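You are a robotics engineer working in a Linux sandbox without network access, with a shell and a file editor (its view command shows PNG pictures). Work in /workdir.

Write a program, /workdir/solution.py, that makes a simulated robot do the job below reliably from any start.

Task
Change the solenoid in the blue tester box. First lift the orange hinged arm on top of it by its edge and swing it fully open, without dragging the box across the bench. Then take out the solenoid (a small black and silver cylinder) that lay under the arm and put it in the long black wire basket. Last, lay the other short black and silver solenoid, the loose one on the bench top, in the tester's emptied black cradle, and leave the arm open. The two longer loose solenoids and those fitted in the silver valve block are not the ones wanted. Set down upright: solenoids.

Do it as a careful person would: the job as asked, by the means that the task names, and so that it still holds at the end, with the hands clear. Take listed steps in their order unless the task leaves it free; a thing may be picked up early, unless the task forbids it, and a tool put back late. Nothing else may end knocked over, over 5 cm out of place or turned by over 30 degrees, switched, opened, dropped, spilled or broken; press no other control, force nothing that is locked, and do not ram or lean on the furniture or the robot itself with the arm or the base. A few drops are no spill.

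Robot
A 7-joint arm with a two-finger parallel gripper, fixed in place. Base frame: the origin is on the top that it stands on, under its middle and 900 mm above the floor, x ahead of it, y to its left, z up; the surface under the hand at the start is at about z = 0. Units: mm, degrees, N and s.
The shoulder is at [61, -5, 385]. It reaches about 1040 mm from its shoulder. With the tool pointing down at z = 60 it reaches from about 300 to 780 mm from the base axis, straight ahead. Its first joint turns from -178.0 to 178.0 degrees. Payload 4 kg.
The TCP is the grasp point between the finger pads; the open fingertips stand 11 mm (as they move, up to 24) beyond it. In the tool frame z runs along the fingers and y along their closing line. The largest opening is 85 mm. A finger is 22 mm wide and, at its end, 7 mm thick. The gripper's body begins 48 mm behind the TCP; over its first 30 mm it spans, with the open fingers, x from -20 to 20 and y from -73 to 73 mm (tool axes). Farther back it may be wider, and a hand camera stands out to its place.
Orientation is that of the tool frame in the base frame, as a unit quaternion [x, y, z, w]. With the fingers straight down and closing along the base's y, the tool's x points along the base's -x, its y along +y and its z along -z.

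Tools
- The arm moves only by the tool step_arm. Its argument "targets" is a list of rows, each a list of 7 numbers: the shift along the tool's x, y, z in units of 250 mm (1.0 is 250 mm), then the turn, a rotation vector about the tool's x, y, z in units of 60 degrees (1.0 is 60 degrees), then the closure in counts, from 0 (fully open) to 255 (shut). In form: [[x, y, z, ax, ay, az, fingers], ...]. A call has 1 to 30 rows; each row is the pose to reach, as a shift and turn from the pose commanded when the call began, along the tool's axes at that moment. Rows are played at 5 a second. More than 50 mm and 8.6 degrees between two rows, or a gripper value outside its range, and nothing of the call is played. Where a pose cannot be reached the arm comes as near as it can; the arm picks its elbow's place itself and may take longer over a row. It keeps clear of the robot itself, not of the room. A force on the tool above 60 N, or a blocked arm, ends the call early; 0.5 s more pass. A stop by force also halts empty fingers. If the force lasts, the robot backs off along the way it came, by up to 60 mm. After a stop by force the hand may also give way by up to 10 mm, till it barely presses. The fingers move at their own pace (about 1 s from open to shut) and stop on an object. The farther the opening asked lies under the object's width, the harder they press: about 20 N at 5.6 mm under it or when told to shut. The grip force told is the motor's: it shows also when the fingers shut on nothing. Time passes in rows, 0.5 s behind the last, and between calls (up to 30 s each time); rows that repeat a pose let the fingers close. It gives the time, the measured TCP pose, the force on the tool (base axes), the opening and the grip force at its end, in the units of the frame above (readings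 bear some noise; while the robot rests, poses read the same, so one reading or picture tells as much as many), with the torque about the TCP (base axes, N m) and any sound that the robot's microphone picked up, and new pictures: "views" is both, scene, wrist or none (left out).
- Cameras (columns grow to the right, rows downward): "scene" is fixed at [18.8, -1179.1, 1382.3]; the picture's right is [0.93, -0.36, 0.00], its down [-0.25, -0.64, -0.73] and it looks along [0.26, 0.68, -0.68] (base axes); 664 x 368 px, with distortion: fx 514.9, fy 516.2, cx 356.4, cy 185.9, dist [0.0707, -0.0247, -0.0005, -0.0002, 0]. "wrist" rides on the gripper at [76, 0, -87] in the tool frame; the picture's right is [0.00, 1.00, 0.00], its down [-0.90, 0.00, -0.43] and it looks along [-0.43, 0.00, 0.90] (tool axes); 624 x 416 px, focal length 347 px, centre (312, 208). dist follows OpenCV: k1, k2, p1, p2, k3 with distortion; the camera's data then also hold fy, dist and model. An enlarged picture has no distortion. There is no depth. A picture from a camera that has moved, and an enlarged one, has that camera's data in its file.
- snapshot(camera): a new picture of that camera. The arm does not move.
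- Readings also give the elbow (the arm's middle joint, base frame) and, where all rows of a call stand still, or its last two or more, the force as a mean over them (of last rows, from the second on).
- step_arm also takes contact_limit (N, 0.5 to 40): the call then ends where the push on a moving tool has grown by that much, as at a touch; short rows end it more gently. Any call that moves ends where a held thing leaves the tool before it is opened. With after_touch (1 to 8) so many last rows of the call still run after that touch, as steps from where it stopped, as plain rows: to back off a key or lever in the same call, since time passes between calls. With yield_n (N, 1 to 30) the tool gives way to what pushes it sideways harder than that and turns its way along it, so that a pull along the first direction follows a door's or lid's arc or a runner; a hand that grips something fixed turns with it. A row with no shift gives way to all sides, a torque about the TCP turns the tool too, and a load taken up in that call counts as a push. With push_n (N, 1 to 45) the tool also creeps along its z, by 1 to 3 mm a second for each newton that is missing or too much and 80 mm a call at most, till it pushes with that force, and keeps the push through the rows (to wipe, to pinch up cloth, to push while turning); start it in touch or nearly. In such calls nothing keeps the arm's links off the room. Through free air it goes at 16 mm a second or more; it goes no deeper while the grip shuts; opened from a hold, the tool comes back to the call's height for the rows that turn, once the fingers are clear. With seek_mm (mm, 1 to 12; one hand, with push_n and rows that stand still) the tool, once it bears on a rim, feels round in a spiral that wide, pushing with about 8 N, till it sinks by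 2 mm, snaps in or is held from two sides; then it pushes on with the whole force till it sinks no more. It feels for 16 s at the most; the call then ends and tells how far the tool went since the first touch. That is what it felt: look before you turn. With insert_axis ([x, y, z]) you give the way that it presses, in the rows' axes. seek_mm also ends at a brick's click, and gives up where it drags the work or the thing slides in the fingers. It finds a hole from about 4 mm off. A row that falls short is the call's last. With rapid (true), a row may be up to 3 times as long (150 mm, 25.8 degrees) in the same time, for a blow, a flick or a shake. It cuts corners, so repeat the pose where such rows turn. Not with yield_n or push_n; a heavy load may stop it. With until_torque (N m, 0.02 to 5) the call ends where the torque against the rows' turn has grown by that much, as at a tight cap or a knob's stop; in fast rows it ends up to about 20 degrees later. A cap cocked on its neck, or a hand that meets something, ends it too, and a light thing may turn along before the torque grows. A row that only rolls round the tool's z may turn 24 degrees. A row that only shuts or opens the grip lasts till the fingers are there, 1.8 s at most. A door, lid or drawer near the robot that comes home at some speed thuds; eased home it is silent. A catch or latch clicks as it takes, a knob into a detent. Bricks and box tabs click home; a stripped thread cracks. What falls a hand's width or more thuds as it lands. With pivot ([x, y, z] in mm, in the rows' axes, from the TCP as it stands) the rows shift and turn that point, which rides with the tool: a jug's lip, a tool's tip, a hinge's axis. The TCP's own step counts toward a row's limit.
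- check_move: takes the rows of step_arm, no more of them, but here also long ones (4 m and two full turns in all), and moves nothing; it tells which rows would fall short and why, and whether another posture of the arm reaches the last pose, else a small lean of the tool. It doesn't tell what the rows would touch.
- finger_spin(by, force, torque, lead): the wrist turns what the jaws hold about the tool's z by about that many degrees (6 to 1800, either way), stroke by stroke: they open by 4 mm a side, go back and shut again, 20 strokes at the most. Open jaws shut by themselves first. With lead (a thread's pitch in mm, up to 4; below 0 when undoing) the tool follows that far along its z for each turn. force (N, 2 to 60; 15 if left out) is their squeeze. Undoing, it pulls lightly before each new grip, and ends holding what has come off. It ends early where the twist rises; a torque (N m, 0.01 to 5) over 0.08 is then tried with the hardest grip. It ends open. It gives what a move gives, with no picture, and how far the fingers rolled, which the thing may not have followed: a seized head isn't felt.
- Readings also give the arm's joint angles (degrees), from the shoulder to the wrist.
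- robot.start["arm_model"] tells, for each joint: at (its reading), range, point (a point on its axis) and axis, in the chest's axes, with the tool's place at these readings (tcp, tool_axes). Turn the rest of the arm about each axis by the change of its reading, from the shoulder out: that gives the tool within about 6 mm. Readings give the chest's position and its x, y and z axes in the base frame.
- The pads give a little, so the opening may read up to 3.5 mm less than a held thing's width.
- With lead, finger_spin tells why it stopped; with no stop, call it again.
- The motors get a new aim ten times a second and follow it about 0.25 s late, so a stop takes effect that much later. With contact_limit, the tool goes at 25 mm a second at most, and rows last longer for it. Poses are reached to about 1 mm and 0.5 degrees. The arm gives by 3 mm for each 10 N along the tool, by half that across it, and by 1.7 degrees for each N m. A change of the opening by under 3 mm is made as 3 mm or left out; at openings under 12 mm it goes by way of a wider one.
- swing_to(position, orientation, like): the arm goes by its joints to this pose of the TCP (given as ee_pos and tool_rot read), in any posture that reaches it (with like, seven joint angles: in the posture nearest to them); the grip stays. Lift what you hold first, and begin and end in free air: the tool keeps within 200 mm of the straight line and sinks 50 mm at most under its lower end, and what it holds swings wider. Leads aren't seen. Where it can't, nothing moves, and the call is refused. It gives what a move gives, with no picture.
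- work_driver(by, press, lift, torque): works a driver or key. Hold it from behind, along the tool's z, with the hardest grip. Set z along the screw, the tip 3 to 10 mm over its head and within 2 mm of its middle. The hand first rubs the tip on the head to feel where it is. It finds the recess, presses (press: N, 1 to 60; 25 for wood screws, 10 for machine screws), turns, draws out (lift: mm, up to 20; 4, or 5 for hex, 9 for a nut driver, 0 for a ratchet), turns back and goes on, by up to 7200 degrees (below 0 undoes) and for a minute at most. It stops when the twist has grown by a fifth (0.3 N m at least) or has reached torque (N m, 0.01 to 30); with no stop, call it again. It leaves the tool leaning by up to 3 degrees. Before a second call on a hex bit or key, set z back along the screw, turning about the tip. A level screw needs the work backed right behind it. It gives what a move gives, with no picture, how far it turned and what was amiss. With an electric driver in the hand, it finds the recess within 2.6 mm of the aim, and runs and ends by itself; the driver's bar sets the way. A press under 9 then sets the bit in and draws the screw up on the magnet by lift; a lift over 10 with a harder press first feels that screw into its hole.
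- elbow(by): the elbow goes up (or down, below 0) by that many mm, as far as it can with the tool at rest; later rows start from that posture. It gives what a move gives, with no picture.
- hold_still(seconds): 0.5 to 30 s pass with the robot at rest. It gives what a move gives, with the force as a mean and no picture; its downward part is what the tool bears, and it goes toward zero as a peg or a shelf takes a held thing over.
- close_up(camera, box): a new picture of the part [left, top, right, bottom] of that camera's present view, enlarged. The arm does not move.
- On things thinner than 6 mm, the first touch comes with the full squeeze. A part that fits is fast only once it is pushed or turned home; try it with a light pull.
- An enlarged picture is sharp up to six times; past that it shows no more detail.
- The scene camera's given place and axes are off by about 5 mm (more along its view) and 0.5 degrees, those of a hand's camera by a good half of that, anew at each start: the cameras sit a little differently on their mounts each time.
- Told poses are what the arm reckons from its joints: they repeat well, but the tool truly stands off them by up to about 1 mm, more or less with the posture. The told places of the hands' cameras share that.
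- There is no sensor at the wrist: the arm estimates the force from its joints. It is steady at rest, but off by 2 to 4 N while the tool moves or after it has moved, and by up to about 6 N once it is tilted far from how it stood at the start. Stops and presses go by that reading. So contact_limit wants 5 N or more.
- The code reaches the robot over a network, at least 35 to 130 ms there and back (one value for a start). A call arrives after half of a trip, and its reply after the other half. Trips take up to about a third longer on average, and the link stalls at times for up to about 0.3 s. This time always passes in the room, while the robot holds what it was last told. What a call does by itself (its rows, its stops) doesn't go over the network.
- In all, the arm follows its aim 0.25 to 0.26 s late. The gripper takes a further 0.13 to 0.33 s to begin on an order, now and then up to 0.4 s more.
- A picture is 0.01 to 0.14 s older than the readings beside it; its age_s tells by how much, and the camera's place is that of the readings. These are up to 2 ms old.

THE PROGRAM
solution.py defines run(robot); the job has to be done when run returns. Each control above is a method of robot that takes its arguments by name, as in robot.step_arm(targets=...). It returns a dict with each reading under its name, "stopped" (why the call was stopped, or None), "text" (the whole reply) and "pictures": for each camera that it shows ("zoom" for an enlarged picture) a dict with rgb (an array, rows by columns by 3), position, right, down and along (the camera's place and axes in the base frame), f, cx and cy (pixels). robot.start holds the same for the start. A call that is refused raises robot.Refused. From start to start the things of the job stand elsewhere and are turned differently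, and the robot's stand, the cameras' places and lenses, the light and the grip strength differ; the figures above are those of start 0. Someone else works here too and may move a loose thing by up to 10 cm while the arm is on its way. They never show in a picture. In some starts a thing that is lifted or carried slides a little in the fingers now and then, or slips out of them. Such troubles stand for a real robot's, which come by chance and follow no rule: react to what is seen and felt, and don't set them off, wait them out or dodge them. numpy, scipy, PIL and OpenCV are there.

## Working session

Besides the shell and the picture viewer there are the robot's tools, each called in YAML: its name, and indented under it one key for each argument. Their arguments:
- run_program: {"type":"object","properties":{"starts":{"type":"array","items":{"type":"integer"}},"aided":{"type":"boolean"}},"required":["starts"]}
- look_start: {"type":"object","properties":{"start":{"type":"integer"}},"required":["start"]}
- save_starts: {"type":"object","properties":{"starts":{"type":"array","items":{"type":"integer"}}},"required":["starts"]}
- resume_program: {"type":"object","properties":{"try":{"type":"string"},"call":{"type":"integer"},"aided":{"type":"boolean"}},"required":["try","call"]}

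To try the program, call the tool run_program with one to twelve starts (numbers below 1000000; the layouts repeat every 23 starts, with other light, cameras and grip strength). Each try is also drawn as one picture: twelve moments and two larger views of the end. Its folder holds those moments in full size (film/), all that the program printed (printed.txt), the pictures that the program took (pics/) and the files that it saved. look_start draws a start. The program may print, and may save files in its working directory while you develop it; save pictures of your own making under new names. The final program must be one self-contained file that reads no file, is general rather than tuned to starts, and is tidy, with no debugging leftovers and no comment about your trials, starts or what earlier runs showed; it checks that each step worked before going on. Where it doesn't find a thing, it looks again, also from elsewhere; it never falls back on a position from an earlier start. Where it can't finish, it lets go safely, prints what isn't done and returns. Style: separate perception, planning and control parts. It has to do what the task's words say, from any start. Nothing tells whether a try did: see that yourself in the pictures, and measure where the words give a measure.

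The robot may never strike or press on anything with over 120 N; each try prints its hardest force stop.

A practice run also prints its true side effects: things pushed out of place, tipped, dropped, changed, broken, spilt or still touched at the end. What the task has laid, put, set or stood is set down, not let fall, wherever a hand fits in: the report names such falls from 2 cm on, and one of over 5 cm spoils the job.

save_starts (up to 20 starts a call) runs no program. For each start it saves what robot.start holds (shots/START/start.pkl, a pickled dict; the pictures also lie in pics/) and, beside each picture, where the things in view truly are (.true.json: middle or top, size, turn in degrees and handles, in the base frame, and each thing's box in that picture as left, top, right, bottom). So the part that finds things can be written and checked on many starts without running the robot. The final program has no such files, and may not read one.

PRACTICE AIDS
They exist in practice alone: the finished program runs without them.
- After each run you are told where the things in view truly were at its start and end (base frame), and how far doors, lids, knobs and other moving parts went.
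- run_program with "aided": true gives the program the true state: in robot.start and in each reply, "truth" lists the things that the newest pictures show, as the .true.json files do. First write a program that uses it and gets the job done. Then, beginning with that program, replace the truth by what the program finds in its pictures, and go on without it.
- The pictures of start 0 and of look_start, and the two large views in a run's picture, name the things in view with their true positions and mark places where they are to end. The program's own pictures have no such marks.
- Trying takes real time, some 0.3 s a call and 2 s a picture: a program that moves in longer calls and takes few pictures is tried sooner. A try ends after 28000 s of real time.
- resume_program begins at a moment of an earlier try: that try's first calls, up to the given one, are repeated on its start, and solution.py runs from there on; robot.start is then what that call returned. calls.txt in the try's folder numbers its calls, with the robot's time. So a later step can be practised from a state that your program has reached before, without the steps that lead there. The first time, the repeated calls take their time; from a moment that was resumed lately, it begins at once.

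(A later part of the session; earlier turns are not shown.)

```bash
cd /workdir/dev; wc -l p*.py; cat p7_job.py
```

```text
   221 p0_head.py
   120 p1_view.py
   168 p2_tester.py
    98 p3_basket.py
   281 p4_sol.py
   485 p5_plan.py
   176 p6_control.py
   435 p7_job.py
  1984 total
# ======================================================================================
# The job
# ======================================================================================

class Finder:
    """Takes the cameras to where things can be seen, and keeps the workplace up to date."""

    def __init__(self, arm, place):
        self.arm, self.place = arm, place

    def wide_views(self):
        """The fixed camera's view, then both cameras' from a row of high poses."""
        yield self.arm.look("scene")
        for pose in self.place.survey_poses():
            self.arm.travel(pose)
            yield self.arm.look("wrist")
            yield self.arm.look("scene")

    # ---- the tester ----

    def measure_tester(self):
        plate_middle = Tester.arm_points([0, Tester.ARM_LENGTH / 2, Tester.ARM_HALF_THICKNESS], 0)
        for view in self.wide_views():
            rough = find_tester(view)
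            if rough is None:
                continue
            self.arm.swing(self.place.overview(rough.to_world(plate_middle)))
            rough = find_tester(self.arm.look("wrist")) or rough
            point, pictures = rough.to_world(plate_middle), []
            for pose in self.place.calibration_poses(point):
                self.arm.move([pose])
                pictures.append(self.arm.close_up("wrist", point, 70).picture)
            tester, error, misfit = calibrate_on_tester(pictures, rough)
            DEBUG('tester', tester.p[:2], tester.yaw, error, misfit)
            if misfit < 0.6:
                self.place.tester, self.arm.camera_error = tester, error
                return
        raise Failure("the tester was not found")

    def views_of_tester(self):
        for pose in (self.place.view_of(self.place.tester.p, self.arm.mount), self.place.overview(self.place.tester.p)):
            self.arm.travel(pose)
            yield self.arm.look("wrist")

    def opening_angle(self):
        """Of the orange arm, seen from above. The tester is followed if it has been shifted."""
        for view in self.views_of_tester():
            tester = refit_tester(view, self.place.tester, half_hidden=True) or self.place.tester
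            angle, overlap = arm_angle(view, tester)
            DEBUG('arm', angle, overlap)
            if overlap > 0.55:
                self.place.tester = tester
                return angle
        raise Failure("the tester's orange arm is no longer to be seen")

    def angle_from_beside(self):
        """Of the orange arm, with the hand close to its edge."""
        angle, overlap = arm_angle(self.arm.look("wrist"), self.place.tester)
        DEBUG('arm beside', angle, overlap)
        if overlap < 0.6:
            raise Setback("the orange arm is no longer where it was")
        return angle

    def follow_cradle(self):
        """Take up any shift of the open tester, seen from where the hand is or, if that hides it, from above."""
        for view in itertools.chain([self.arm.look("wrist")], self.views_of_tester()):
            tester = refit_tester(view, self.place.tester)
            if tester is not None:
                self.place.tester = tester
                return
        raise Failure("the tester's cradle is no longer to be seen")

    # ---- the basket ----

    def measure_basket(self):
        known, near = [self.place.basket] if self.place.basket else [], self.place.tester.p
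        for guess in itertools.chain(known, (guess for view in self.wide_views() for guess in guess_baskets(view, near))):
            for _ in range(2):
                pose = self.place.view_of_basket(self.place.near_end_first(guess), self.arm.mount)
                if pose is None:
                    break
                self.arm.travel(pose)
                view = self.arm.look("wrist")
                basket = next(filter(None, (fit_basket(view, each) for each in [guess] + guess_baskets(view, guess.p))), None)
                if basket is None:
                    break
                if np.linalg.norm(basket.p - guess.p) < 50:
                    self.place.basket = self.place.near_end_first(basket)
                    return
                guess = basket
        raise Failure("the wire basket was not found")

    def basket_is_in_place(self):
        """From just above the basket: is it where it was measured? Takes up what error there is."""
        seen = refit_basket(self.arm.look("wrist"), self.place.basket, self.arm.tool.p)
        self.place.basket = seen or self.place.basket
        return seen is not None

    # ---- the solenoids ----

    def matcher_at(self, point, radius):
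        return SolenoidMatcher(self.arm.close_up("wrist", point, radius), point)

    def search(self, camera, kind, point, radius):
        """A likely sighting within `radius` of a point, from where the camera stands; None if there is none."""
        view = self.arm.close_up(camera, self.place.resting(point), radius + 38)
        seen = search_solenoid(view, kind, self.place.resting(disc(point, radius, 3)))
        if seen: DEBUG('fit', camera, kind.name[:3], radius, seen.pose.p, seen.pose.yaw, pitch_of(seen.pose), roll_of(seen.pose), seen.score)
        if seen is None or seen.score < Sighting.LIKELY:
            return None
        if self.place.in_basket(seen.pose.p):
            return seen if kind is OLD else None
        return None if seen.is_the_other_kind() else seen

    def best_places(self, camera, kind, points, radius):
        """Where close-ups round these points show something like this solenoid, best first."""
        found = []
        for seen in filter(None, (self.search(camera, kind, point, radius) for point in points)):
            found.append(seen)
            if seen.score > Sighting.SURE + 3:
                break
        return [seen.pose.p for seen in best_of(found, 2)]

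    def likely_places(self, kind, hint):
        """Places worth a close look: first at and round the hint, if there is one, then all over the bench."""
        if hint is not None:
            yield hint
            for pose, middle, radius in self.place.search_views(hint, self.arm.mount):
                self.arm.travel(pose)
                view = self.arm.look("wrist")
                tiles = [tile for tile in disc(middle, radius, 70) if shows_black(view, self.place.resting(disc(tile, 60, 3)))]
                yield from self.best_places("wrist", kind, tiles, 50)
        for view in self.wide_views():
            yield from self.best_places("wrist" if view.hand else "scene", kind, small_things(view, Solenoid.RADIUS), 24)

    def inspect(self, kind, point):
        """A sighting near a point, from above and, if it may be rolled and can be seen so, from both sides; or None."""
        above = self.place.view_of(point, self.arm.mount)
        if above is None or not self.place.arm.reaches(above):
            return None
        self.arm.travel(above)
        seen = self.search("wrist", kind, point, 35)
        if seen is None or seen.plainly_upright or self.place.in_basket(seen.pose.p):
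            return seen
        matchers = []
        for pose in self.place.side_views(seen.pose):
            self.arm.travel(pose)
            matchers.append(self.matcher_at(seen.pose.to_world(kind.middle), 50))
        if matchers:
            seen = seen.triangulated(matchers)
            DEBUG('sides', len(matchers), seen.pose.p, seen.pose.yaw, pitch_of(seen.pose), roll_of(seen.pose), seen.score)
        return seen if seen.score > Sighting.LIKELY else None

    def locate(self, kind, hint):
        """The first sighting that is beyond doubt or, when all has been searched, the best of the others."""
        doubtful = []
        for point in self.likely_places(kind, hint):
            if all(np.linalg.norm((point - seen.pose.p)[:2]) > 15 for seen in doubtful):
                seen = self.inspect(kind, point)
                if seen is not None and (seen.score > Sighting.SURE + 3 or self.place.in_basket(seen.pose.p)):
                    return seen
                doubtful += filter(None, [seen])
        if not doubtful:
            raise Failure(f"the {kind.name} was not found")
        return best_of(doubtful, 1)[0]

    def confirm(self, seen):
        """The sighting made more exact by a look from just above, if the solenoid is still there."""
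        matcher = self.matcher_at(seen.pose.to_world(seen.kind.middle), 45)
        now = replace(seen, matchers=(matcher,)).refined(0.9).refined(0.4)
        DEBUG('confirm', now.pose.p, now.pose.yaw, pitch_of(now.pose), roll_of(now.pose), now.score)
        if now.score < Sighting.LIKELY - 4 or not is_near(now.pose, seen.pose, 8, 25):
            raise Setback(f"the {seen.kind.name} is no longer where it was")
        now = replace(now, matchers=(*seen.matchers, matcher)).refined(0.6).refined(0.4)
        DEBUG('  joint', now.pose.p, now.pose.yaw, pitch_of(now.pose), roll_of(now.pose), now.score)
        return now.settled_on(self.place.resting(now.pose.to_world(seen.kind.middle))[2] - Solenoid.RADIUS)

    def in_hand(self, kind, held):
        """The solenoid's pose in the tool frame: `held` itself unless the hand camera shows that it has slid."""
        expected = self.arm.tool * held
        seen = Sighting(kind, expected, 0.0, (self.matcher_at(expected.to_world(kind.middle), 40),))
        seen = seen.refined(0.9, (1, 2.5, 3, 3, 5, 8)).refined(0.4)
        rolled = seen.roll_fitted()
        DEBUG('in hand', expected.to_local(seen.pose.p), Rotation.from_matrix(expected.R.T @ seen.pose.R).as_rotvec(degrees=True), seen.score, 'rolled', angle_between(rolled.pose.R, expected.R), rolled.score)
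        seen = rolled if rolled.score > seen.score + 3 else seen
        slid = seen.slid_from(expected)
        DEBUG('   slid', expected.to_local(slid.p))
        return held if seen.score < Sighting.SURE or is_near(slid, expected, 2.5, 9) else self.arm.tool.inverse() * slid


class Job:
    ATTEMPTS, UPRIGHT = 16, 14.0

    def __init__(self, robot):
        self.arm = Arm(robot)
        self.place = Workplace(self.arm.kinematics)
        self.finder = Finder(self.arm, self.place)
        self.last_seen = {OLD: None, NEW: None}
        self.taken, self.grasp, self.missed, self.fallen = None, None, [], False
        self.basket_in_doubt, self.basket_surveys = True, 0
        self.shortcomings = []
        self.steps = [("open the orange arm", self.open_tester),
                      ("put the old solenoid in the basket", self.remove_old),
                      ("lay the new solenoid in the cradle", self.fit_new),
                      ("leave the orange arm open", self.open_tester)]

    def run(self):
        try:
            while self.steps:
                self.persist(self.steps[0][1])
                self.steps.pop(0)
        except Failure as failure:
            print(f"Stopped, because {failure}.")
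        finally:
            self.withdraw()
        left = self.shortcomings + [name for name, _ in self.steps]
        print(f"Not done: {'; '.join(left)}." if left else
              "Done: the old solenoid is in the basket, the new one in the cradle, and the orange arm is open.")

    def persist(self, step):
        """Repeat a step, which looks and then acts, until its look finds the work done."""
        trouble = "a step had no effect"
        for _ in range(self.ATTEMPTS):
            try:
                self.put_back()
                if step():
                    return
            except (Setback, *FIT_ERRORS) as setback:
                trouble = str(setback)
                print(f"Trying again: {trouble}.")
                DEBUG('SETBACK', trouble)
        raise Failure(trouble)

    # ---- the steps: each returns True once it sees that its work is done ----

    def open_tester(self):
        if self.place.tester is None:
            self.finder.measure_tester()
        angle = self.finder.opening_angle()
        if angle > Tester.ARM_OPEN - 8:
            return True
        angle = angle if angle > 10 else 0.0
        path = self.place.plan_opening(angle)
        if path is None:
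            raise Failure("the orange arm is out of reach")
        self.arm.set_opening(Fork.OPENING)
        self.arm.travel(path[0].moved(UP * 40))
        try:
            closer = self.finder.angle_from_beside()
            if closer > Tester.ARM_OPEN - 6:
                return True
            if abs(closer - angle) > 10:
                raise Setback("the orange arm is no longer at the angle it had")
            self.arm.move(path[:1], 20)
            if self.arm.feel(path[1:2]) > 4:
                self.arm.move(path[:1], 10)
                raise Blocked("the fingers did not get round the orange arm's edge")
            self.arm.move(path[2:], 5.5)
        finally:
            self.arm.rise(self.arm.tool.p[2] + 70)
            self.arm.set_opening(Hand.WIDEST)
        return False

    def remove_old(self):
        if self.basket_in_doubt:
            self.finder.measure_basket()
            self.basket_in_doubt, self.basket_surveys = False, self.basket_surveys + 1
        seen = self.look_for(OLD)
        upright = tilt_of(seen.pose) < self.UPRIGHT
        if upright and self.place.in_cradle(OLD, seen.pose):
            grasp = self.place.plan_grasp_for_basket(OLD, seen.pose)
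            if grasp is None:
                raise Failure("the basket is out of reach")
            self.pick(seen, grasp)
            self.set_in_basket(OLD)
            return False
        if not self.place.in_basket(seen.pose.p):
            self.bring_to_cradle(seen)
        elif upright and not self.fallen:
            return True
        elif len(self.missed) > 1 or self.place.plan_grasp_for_cradle(OLD, seen.pose, self.missed) is None:
            self.shortcomings.append("set the old solenoid down upright (it lies in the basket where the hand cannot take it)")
            return True
        elif upright:
            self.set_down_afresh(seen)
        else:
            self.bring_to_cradle(seen)
        return False

    def fit_new(self):
        seen = self.look_for(NEW)
        if tilt_of(seen.pose) >= self.UPRIGHT or not self.place.in_cradle(NEW, seen.pose):
            self.bring_to_cradle(seen)
        elif self.fallen:
            self.set_down_afresh(seen)
        else:
            return True
        return False

    # ---- handling a solenoid ----

    def look_for(self, kind):
        self.arm.rise(TRAVEL_HEIGHT)
        self.arm.set_opening(Hand.WIDEST)
        hint = self.last_seen[kind]
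        seen = self.finder.locate(kind, self.place.tester.p if hint is None and kind is OLD else hint)
        self.last_seen[kind] = seen.pose.p
        return seen

    @contextlib.contextmanager
    def carrying(self):
        """Note where the solenoid leaves the hand, and whether it is let go or slips."""
        self.fallen = False
        try:
            yield
        except Dropped:
            self.fallen = True
            raise
        finally:
            if self.arm.held_width is None:
                self.last_seen[self.taken] = (self.arm.tool * self.grasp.held).p

    def pick(self, seen, grasp):
        """Take hold, after a last look from just above, and lift."""
        self.arm.set_opening(grasp.grip.opening)
        self.arm.travel(self.place.above(grasp.tool))
        self.grasp = grasp.following(seen.pose, self.finder.confirm(seen).pose)
        above = self.place.above(self.grasp.tool)
        try:
            self.arm.move([above], 20)
            if self.arm.feel([self.grasp.tool]) > 3:
                raise Blocked(f"the fingers met something beside the {seen.kind.name}")
            self.arm.grip(grasp.grip.width)
        except Setback:
            self.missed.append(self.grasp.tool)
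            self.let_go(above)
            raise
        self.taken, self.missed = seen.kind, []
        with self.carrying():
            self.arm.move([above], 12)

    def let_go(self, way_out):
        self.arm.set_opening(self.grasp.grip.opening)
        self.arm.move([way_out], 15)

    def take(self, seen):
        grasp = self.place.plan_grasp_for_cradle(seen.kind, seen.pose, self.missed)
        if grasp is None:
            raise Failure(f"the {seen.kind.name} lies where the hand cannot take it")
        self.pick(seen, grasp)

    def set_down_afresh(self, seen):
        """For a solenoid that has fallen into its place."""
        self.take(seen)
        self.put_back()

    def bring_to_cradle(self, seen):
        """Lay the solenoid in the cradle, as nearly upright as one hold allows."""
        kind = seen.kind
        self.take(seen)
        with self.carrying():
            self.arm.travel(self.laying_pose().moved(UP * 90))
            self.finder.follow_cradle()
            self.grasp = replace(self.grasp, held=self.finder.in_hand(kind, self.grasp.held))
            tool = self.laying_pose()
            self.arm.travel(self.place.above(tool))
            self.arm.move([tool.moved(UP * 22)], 20)
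            short = self.arm.feel([tool.moved(-UP)])
            DEBUG('cradle short', short, roll_of(tool * self.grasp.held), self.arm.reading["force"])
            if short > (8 if abs(roll_of(tool * self.grasp.held)) < 50 else 15):
                self.arm.move([self.place.above(tool)], 15)
                raise Blocked(f"the {kind.name} met something above the cradle")
            self.arm.set_opening(self.grasp.grip.opening)
        self.let_go(self.place.above(tool))

    def laying_pose(self):
        tool = self.place.plan_laying(self.grasp.grip, self.grasp.held)[1]
        if tool is None:
            raise Setback("there is no way into the cradle with this hold")
        return tool

    def set_in_basket(self, kind):
        with self.carrying():
            for offset in (0, 2.5, -2.5):
                plan = self.go_over_basket(kind).moved(self.place.basket.R[:, 1] * offset)
                try:
                    self.arm.move(plan.path[:1], 15)
                    short = self.arm.feel(plan.path[1:])
                    DEBUG('basket short', short, plan.gap, self.arm.reading["force"])
                    if short < 3 or plan.gap + short < 15:
                        self.arm.set_opening(self.grasp.grip.opening)
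                        return
                finally:
                    self.arm.move([self.arm.tool] + [pose for pose in plan.path[1::-1] if pose.p[2] > self.arm.tool.p[2]], 15)
        raise Blocked("the hand found no way down into the basket")

    def go_over_basket(self, kind):
        """Bring the held solenoid just above the rim; returns the way down, fitted to what is seen there."""
        for _ in range(3):
            grasp, planned_for = self.grasp, self.place.basket
            self.arm.travel(grasp.set_down.path[0])
            if not self.finder.basket_is_in_place() and self.basket_surveys < 3:
                self.basket_in_doubt = True
                raise Setback("the basket is no longer where it was")
            held, shift = self.finder.in_hand(kind, grasp.held), self.place.basket.p - planned_for.p
            if held is grasp.held and np.linalg.norm(shift) < 4:
                self.grasp = replace(grasp, set_down=grasp.set_down.moved(shift))
                return self.grasp.set_down
            plan = self.place.plan_set_down(kind, grasp.grip, held)
            if plan is None or abs(roll_of(plan.path[-1] * held)) > 9 or plan.gap > grasp.set_down.gap + 6:
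                raise Setback(f"the {kind.name} cannot be set down upright with this hold")
            self.grasp = replace(grasp, held=held, set_down=plan)
        raise Setback("the basket or the hold looks different each time")

    # ---- leaving things safe ----

    def put_back(self):
        """Set a solenoid that is still held down where it was taken."""
        if self.arm.held_width is not None:
            above = self.place.above(self.grasp.tool)
            with self.carrying():
                self.arm.travel(above)
                self.arm.feel([self.grasp.tool])
                self.arm.set_opening(self.grasp.grip.opening)
            self.let_go(above)

    def withdraw(self):
        with contextlib.suppress(Setback):
            self.put_back()
        with contextlib.suppress(Setback):
            self.arm.rise(TRAVEL_HEIGHT + 50)


def run(robot):
    Job(robot).run()
```

```bash
cd /workdir/dev; cat p6_control.py; cat p0_head.py
```

```text
# ======================================================================================
# Control
# ======================================================================================

class Setback(Exception):
    """A step did not work, and may be tried again."""


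class Dropped(Setback):
    """The held solenoid has left the fingers."""


class Blocked(Setback):
    """The hand met something on its way."""


class FellShort(Setback):
    """The arm did not get to a pose, with nothing in its way."""


class Failure(Exception):
    """The job cannot be finished."""


class Arm:
    """Moves the robot and takes its pictures."""
    ROWS_PER_CALL, TOUCH = 20, 7.0

    def __init__(self, robot):
        self.robot, self.reading = robot, robot.start
        self.kinematics = Kinematics(robot.start)
        self.first_tool, self.first_view = self.tool, View(robot.start["pictures"]["wrist"])
        self.mount = self.tool.inverse() * self.first_view.camera
        self.camera_error = np.zeros(6)
        self.closure, self.held_width = 0, None

    @property
    def tool(self):
        return Pose(np.array(self.reading["ee_pos"], float), Rotation.from_quat(self.reading["tool_rot"]).as_matrix())

    @property
    def opening(self):
        return self.reading["grip_width"]

    # ---- moves ----

    def play(self, poses, **options):
        """One call of rows, given as poses in the base frame. Returns why it stopped, if it did."""
        here = self.tool
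        rows = [[*(here.to_local(pose.p) / 250).tolist(),
                 *(Rotation.from_matrix(here.R.T @ pose.R).as_rotvec(degrees=True) / 60).tolist(), self.closure]
                for pose in poses + poses[-1:]]
        try:
            self.reading = self.robot.step_arm(targets=rows, views="none", **options)
        except self.robot.Refused as refusal:
            raise FellShort(f"a move was refused ({refusal})") from refusal
        if self.reading["stopped"]: DEBUG('stop', self.reading["stopped"][:60], self.tool.p, self.reading["force"])
        self.check_hold()
        return self.reading["stopped"]

    def check_hold(self):
        if self.held_width is not None and ("left the tool" in (self.reading["stopped"] or "")
                                            or self.opening < self.held_width - 5):
            self.held_width = None
            raise Dropped("the solenoid slipped out of the fingers")

    def is_at(self, pose, mm, degrees):
        return is_near(self.tool, pose, mm, degrees)

    def move(self, waypoints, mm=35.0):
        """Through the waypoints to the last of them."""
        poses = in_steps(self.tool, waypoints, mm, 7.5)
        for first in range(0, len(poses), self.ROWS_PER_CALL):
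            part = poses[first:first + self.ROWS_PER_CALL]
            stopped = self.play(part)
            if not stopped and not self.is_at(part[-1], 6, 3) and self.is_at(part[-1], 30, 10):
                DEBUG('lag', self.tool.p, part[-1].p, self.reading["joint angles"], self.reading["force"])
                stopped = self.play(in_steps(self.tool, part[-1:], 10, 3))
            if stopped:
                raise Blocked("the hand met something")
            if not self.is_at(part[-1], 9, 4):
                DEBUG('short', self.tool.p, part[-1].p, self.reading["joint angles"], self.reading["force"])
                raise FellShort("the arm could not get there")

    def feel(self, waypoints, limit=TOUCH):
        """Slowly through the waypoints, stopping at a touch. Returns the way left to the last of them."""
        poses = in_steps(self.tool, waypoints, 5.0, 3.0)
        for first in range(0, len(poses), self.ROWS_PER_CALL):
            if self.play(poses[first:first + self.ROWS_PER_CALL], contact_limit=limit):
                break
        return float(np.linalg.norm(self.tool.p - waypoints[-1].p))

    def settle(self, goal):
        """Take out what a long move has left of its error."""
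        if not self.is_at(goal, 1.0, 0.5):
            self.move([goal])

    def swing(self, goal):
        """By the joints into the planning posture, in free air."""
        joints = self.kinematics.joints(goal)
        if joints is None:
            raise FellShort("a pose is out of reach")
        try:
            self.reading = self.robot.swing_to(position=goal.p.tolist(), like=joints.tolist(),
                                               orientation=Rotation.from_matrix(goal.R).as_quat().tolist())
        except self.robot.Refused as refusal:
            raise FellShort(f"a swing was refused ({refusal})") from refusal
        self.check_hold()
        if self.reading["stopped"]:
            raise Blocked("the hand met something")

    def unwind(self):
        """Back into the planning posture; high and close to the base, where the hand has room to swing out."""
        self.rise(TRAVEL_HEIGHT)
        home = self.kinematics.home(self.tool)
        with contextlib.suppress(FellShort):
            self.move([Pose(home.p, self.tool.R)])
        self.swing(home)

    def travel(self, goal):
        """To a pose, by way of the travel height unless it is close by."""
        if self.is_at(goal, 1.0, 0.5):
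            return
        if self.is_at(goal.at_height(self.tool.p[2]), 25, 20):
            self.move([goal])
        else:
            if self.reading["joint angles"][5] < 0:
                self.unwind()
            try:
                self.move(self.kinematics.route(self.tool, goal))
            except FellShort:
                self.unwind()
                self.move(self.kinematics.route(self.tool, goal))
        self.settle(goal)

    def rise(self, z, mm=25.0):
        self.move([self.kinematics.raised(self.tool, z)], mm)

    # ---- fingers ----

    def set_opening(self, opening):
        self.held_width, self.closure = None, Hand.counts(opening)
        for _ in range(3):
            if abs(self.opening - opening) > 2.5:
                self.play([self.tool] * 3)

    def grip(self, width):
        """Close on something of this width, and check that it is there."""
        self.closure = Hand.counts(width - 10)
        self.play([self.tool] * 7)
        DEBUG('grip', self.opening, self.reading["grasp_force"])
        if not width - 4 < self.opening < width + 2.5:
            raise Setback(f"the fingers closed to {self.opening:.0f} mm instead of {width:.0f}")
        self.held_width = self.opening

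    # ---- pictures ----

    def as_view(self, camera, picture):
        if camera == "scene":
            return View(picture)
        return View(picture, self.camera_error, [self.tool.to_world(corners(box)) for box in Hand.fingers(self.opening)])

    def look(self, camera):
        return self.as_view(camera, self.robot.snapshot(camera=camera)["pictures"][camera])

    def close_up(self, camera, point, radius):
        """An enlarged view that shows `radius` mm round a point."""
        view = View(self.robot.start["pictures"][camera])
        if camera == "wrist":
            point = self.first_tool.to_world(self.tool.to_local(point))
        half = np.clip(radius * view.pixels_per_mm(point) / view.size[1], 1 / 12, 1 / 2) * view.size
        middle = np.clip(view.project(point), half, view.size - half)
        box = np.round([*(middle - half), *(middle + half)]).astype(int).tolist()
        return self.as_view(camera, self.robot.close_up(camera=camera, box=box)["pictures"]["zoom"])


"""Change the solenoid in the blue tester box.

The file has five parts: geometry and part shapes, perception, planning, control, and the job.
Units are mm, degrees and N, in the robot's base frame unless a name says otherwise.
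"""
import contextlib
import functools
import itertools
from dataclasses import dataclass, replace

import cv2
import numpy as np
from scipy.optimize import least_squares
from scipy.spatial.transform import Rotation

# ======================================================================================
# Geometry and part shapes
# ======================================================================================

X, Y, UP = np.eye(3)


def unit(vector):
    vector = np.asarray(vector, float)
    return vector / max(np.linalg.norm(vector), 1e-9)


def heading(degrees):
    return np.stack([np.cos(np.radians(degrees)), np.sin(np.radians(degrees)), np.zeros_like(degrees)], -1)


def azimuth(vector):
    return np.degrees(np.arctan2(vector[1], vector[0]))


def wrap(degrees, period=360.0):
    return (degrees + period / 2) % period - period / 2


def turn(axis, degrees):
    return Rotation.from_rotvec(unit(axis) * degrees, degrees=True).as_matrix()


def pointing_down(yaw):
    """Tool orientation with the fingers straight down and the tool's x along this heading."""
    return np.column_stack([heading(yaw), heading(yaw - 90), -UP])


def angle_between(first, second):
    return np.degrees(Rotation.from_matrix(first.T @ second).magnitude())


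def lattice(*axes):
    return np.stack(np.meshgrid(*axes, indexing="ij"), -1).reshape(-1, len(axes)).astype(float)


def disc(centre, radius, step):
    """Points that fill a level disc, from its middle outwards."""
    span = np.arange(-(radius // step), radius // step + 1) * step
    offsets = lattice(span, span, [0])
    distances = np.linalg.norm(offsets, axis=1)
    return centre + offsets[np.argsort(distances, kind="stable")[:(distances <= radius).sum()]]


def corners(box):
    """Of a box given as [low corner, high corner]."""
    return lattice(*np.transpose(box))


def mirrored(*boxes):
    """The boxes and their mirror images in y."""
    return np.vstack([boxes, np.sort(np.multiply(boxes, [1, -1, 1]), axis=1)])


@dataclass(frozen=True)
class Pose:
    """A frame: its origin p and its axes as the columns of R."""
    p: np.ndarray
    R: np.ndarray

    @staticmethod
    def flat(x, y, yaw, z=0.0):
        return Pose(np.array([x, y, z], float), turn(UP, yaw))

    @property
    def yaw(self):
        return azimuth(self.R[:, 0])

    def to_world(self, points):
        return np.asarray(points, float) @ self.R.T + self.p

    def to_local(self, points):
        return (np.asarray(points, float) - self.p) @ self.R

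    def __mul__(self, other):
        return Pose(self.to_world(other.p), self.R @ other.R)

    def inverse(self):
        return Pose(-self.p @ self.R, self.R.T)

    def moved(self, shift):
        return Pose(self.p + shift, self.R)

    def at_height(self, z):
        return Pose(np.array([self.p[0], self.p[1], z]), self.R)

    def turned(self, axis, degrees):
        """Turned about one of its own axes."""
        return Pose(self.p, self.R @ turn(axis, degrees))


WORLD = Pose.flat(0, 0, 0)


def is_near(first, second, mm, degrees):
    return np.linalg.norm(first.p - second.p) < mm and angle_between(first.R, second.R) < degrees


class Tester:
    """Origin on the bench under the cradle's middle, x along the hinge, y towards the hinge."""
    HALF_LENGTH, HALF_DEPTH, TOP = 110.0, 80.0, 75.0
    BASE_HALF_LENGTH, BASE_HALF_DEPTH, CRADLE_FLOOR = 55.0, 35.0, 79.0
    RAIL_HALF_LENGTH = 50.0
    HINGE = np.array([0.0, 65.0, 113.0])
    ARM_HALF_WIDTH, ARM_LENGTH, ARM_HALF_THICKNESS, ARM_BEVEL, ARM_OPEN = 45.0, 81.0, 3.0, 0.6, 106.0
    KEEP_OUT = (((-1, 112), (-84, 83), 76), ((-1, 56), (-36, 36), 80),     # (|x|, y, top): the box, the cradle's base,
                ((-1, 51), (-21, -15), 87.5), ((-1, 51), (15, 21), 87.5),  # its rails,
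                ((44, 58), (45, 83), 122),                                 # the hinge's brackets,
                ((78, 92), (13, 40), 108), ((58, 88), (40, 68), 116))      # the test leads

    @classmethod
    def arm_points(cls, points, angle):
        """Points of the arm (across, out from the hinge, above its mid-plane) at an opening angle."""
        return (np.asarray(points, float) * [1, -1, 1]) @ turn([-1, 0, 0], angle).T + cls.HINGE


class Basket:
    """Origin on the bench under its middle, x along it. Sizes are to the middle of its frame wires."""
    HALF_LENGTH, HALF_WIDTH, RIM, FLOOR_RING, WIRE = 180.5, 48.5, 139.0, 3.0, 2.5
    FLOOR = 4.5


@dataclass(frozen=True)
class Solenoid:
    """Origin on the axis under the connector block, x towards the nozzle's tip, z towards the block.

    It is upright when it lies with the block on top."""
    name: str
    back: float
    tip: float
    necks: tuple  # (from, to, radius) of the nozzle's narrow stretches
    RADIUS, FRONT, DISC_RADIUS, NOZZLE_RADIUS, BLOCK_LENGTH = 12.0, 6.6, 10.4, 5.2, 10.0
    BLOCK = np.array([(-5.0, -7.3, 9.2), (5.0, 7.3, 16.6)])
    GOLD_BARS = mirrored([(-4.8, 2.6, 16.6), (3.0, 5.6, 19.0)])
    COPPER_TABS = mirrored([(-5.9, 7.8, 7.9), (-4.1, 9.0, 13.9)])

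    @property
    def length(self):
        return self.tip - self.back

    @property
    def middle(self):
        return np.array([(self.tip + self.back) / 2, 0.0, 0.0])

    def depth_below_origin(self, axes):
        """How far its lowest point lies under its origin, for each orientation."""
        up = axes[..., 2, :]
        rims = [radius * np.sqrt(np.maximum(1 - up[..., 0] ** 2, 0)) - x * up[..., 0]
                for x, radius in ((self.back, self.RADIUS), (self.FRONT - 1, self.RADIUS), (self.tip, self.NOZZLE_RADIUS))]
        connector = np.vstack([corners(box) for box in (self.BLOCK, *self.GOLD_BARS)])
        return np.maximum.reduce(rims + [(-up @ connector.T).max(-1)])


OLD = Solenoid("old solenoid", -28.6, 22.7, ((12.0, 18.0, 3.2),))
NEW = Solenoid("new solenoid", -30.3, 24.2, ((9.5, 12.7, 3.6), (18.5, 21.7, 3.6)))


def roll_of(pose):
    """How far a lying solenoid is rolled about its axis from upright."""
    return np.degrees(np.arctan2(pose.R[2, 1], pose.R[2, 2]))


def pitch_of(pose):
    """How far its nozzle points down."""
    return np.degrees(np.arcsin(np.clip(-pose.R[2, 0], -1, 1)))


def tilt_of(pose):
    return np.degrees(np.arccos(np.clip(pose.R[2, 2], -1, 1)))


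class Hand:
    """The gripper and its camera in the tool frame."""
    WIDEST = 85.0
    FIELD_OF_VIEW = (0.85, 0.56)  # tangents of the half angles

    @staticmethod
    def fingertip(opening):
        """How far beyond the TCP the fingers end; they swing on links, so this grows as they shut."""
        return np.sqrt(57.15 ** 2 - (opening / 2 - 5.5) ** 2) - 32.6

    @staticmethod
    def counts(opening):
        return int(np.clip(round((85.3 - opening) / 0.335), 0, 255))

    @classmethod
    def fingers(cls, opening):
        """Boxes round the moving parts: (n, [low corner, high corner], 3)."""
        gap, tip = opening / 2, cls.fingertip(opening)
        return mirrored([(-11, gap, tip - 38), (11, gap + 7, tip)], [(-11, gap, tip - 45), (11, gap + 13, tip - 6)],
                        [(-14, gap, -35), (14, gap + 27, tip - 33)], [(-20, 0, -82), (20, 63 + 0.12 * opening, -35)])

    @classmethod
    def boxes(cls, opening):
        palm, plug = [(-15, -42, -102), (15, 42, -50)], [(-54, -14, -121), (-31, 14, -84)]
        camera = [[(66, -13, -115), (98, 13, -84)], [(38, -5, -127), (72, 5, -111)], [(55, -5, -127), (72, 5, -104)]]
        wrist = [[(34, -46, -163), (78, 46, -139)], [(-46, -46, -260), (46, 46, -190)]]
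        barrel = [[(-x, -y, -190), (x, y, -102)] for x, y in ((38, 13), (34, 24), (26, 33), (15, 38))]
        return np.vstack([cls.fingers(opening), [palm, plug, *camera, *wrist, *barrel]])
```

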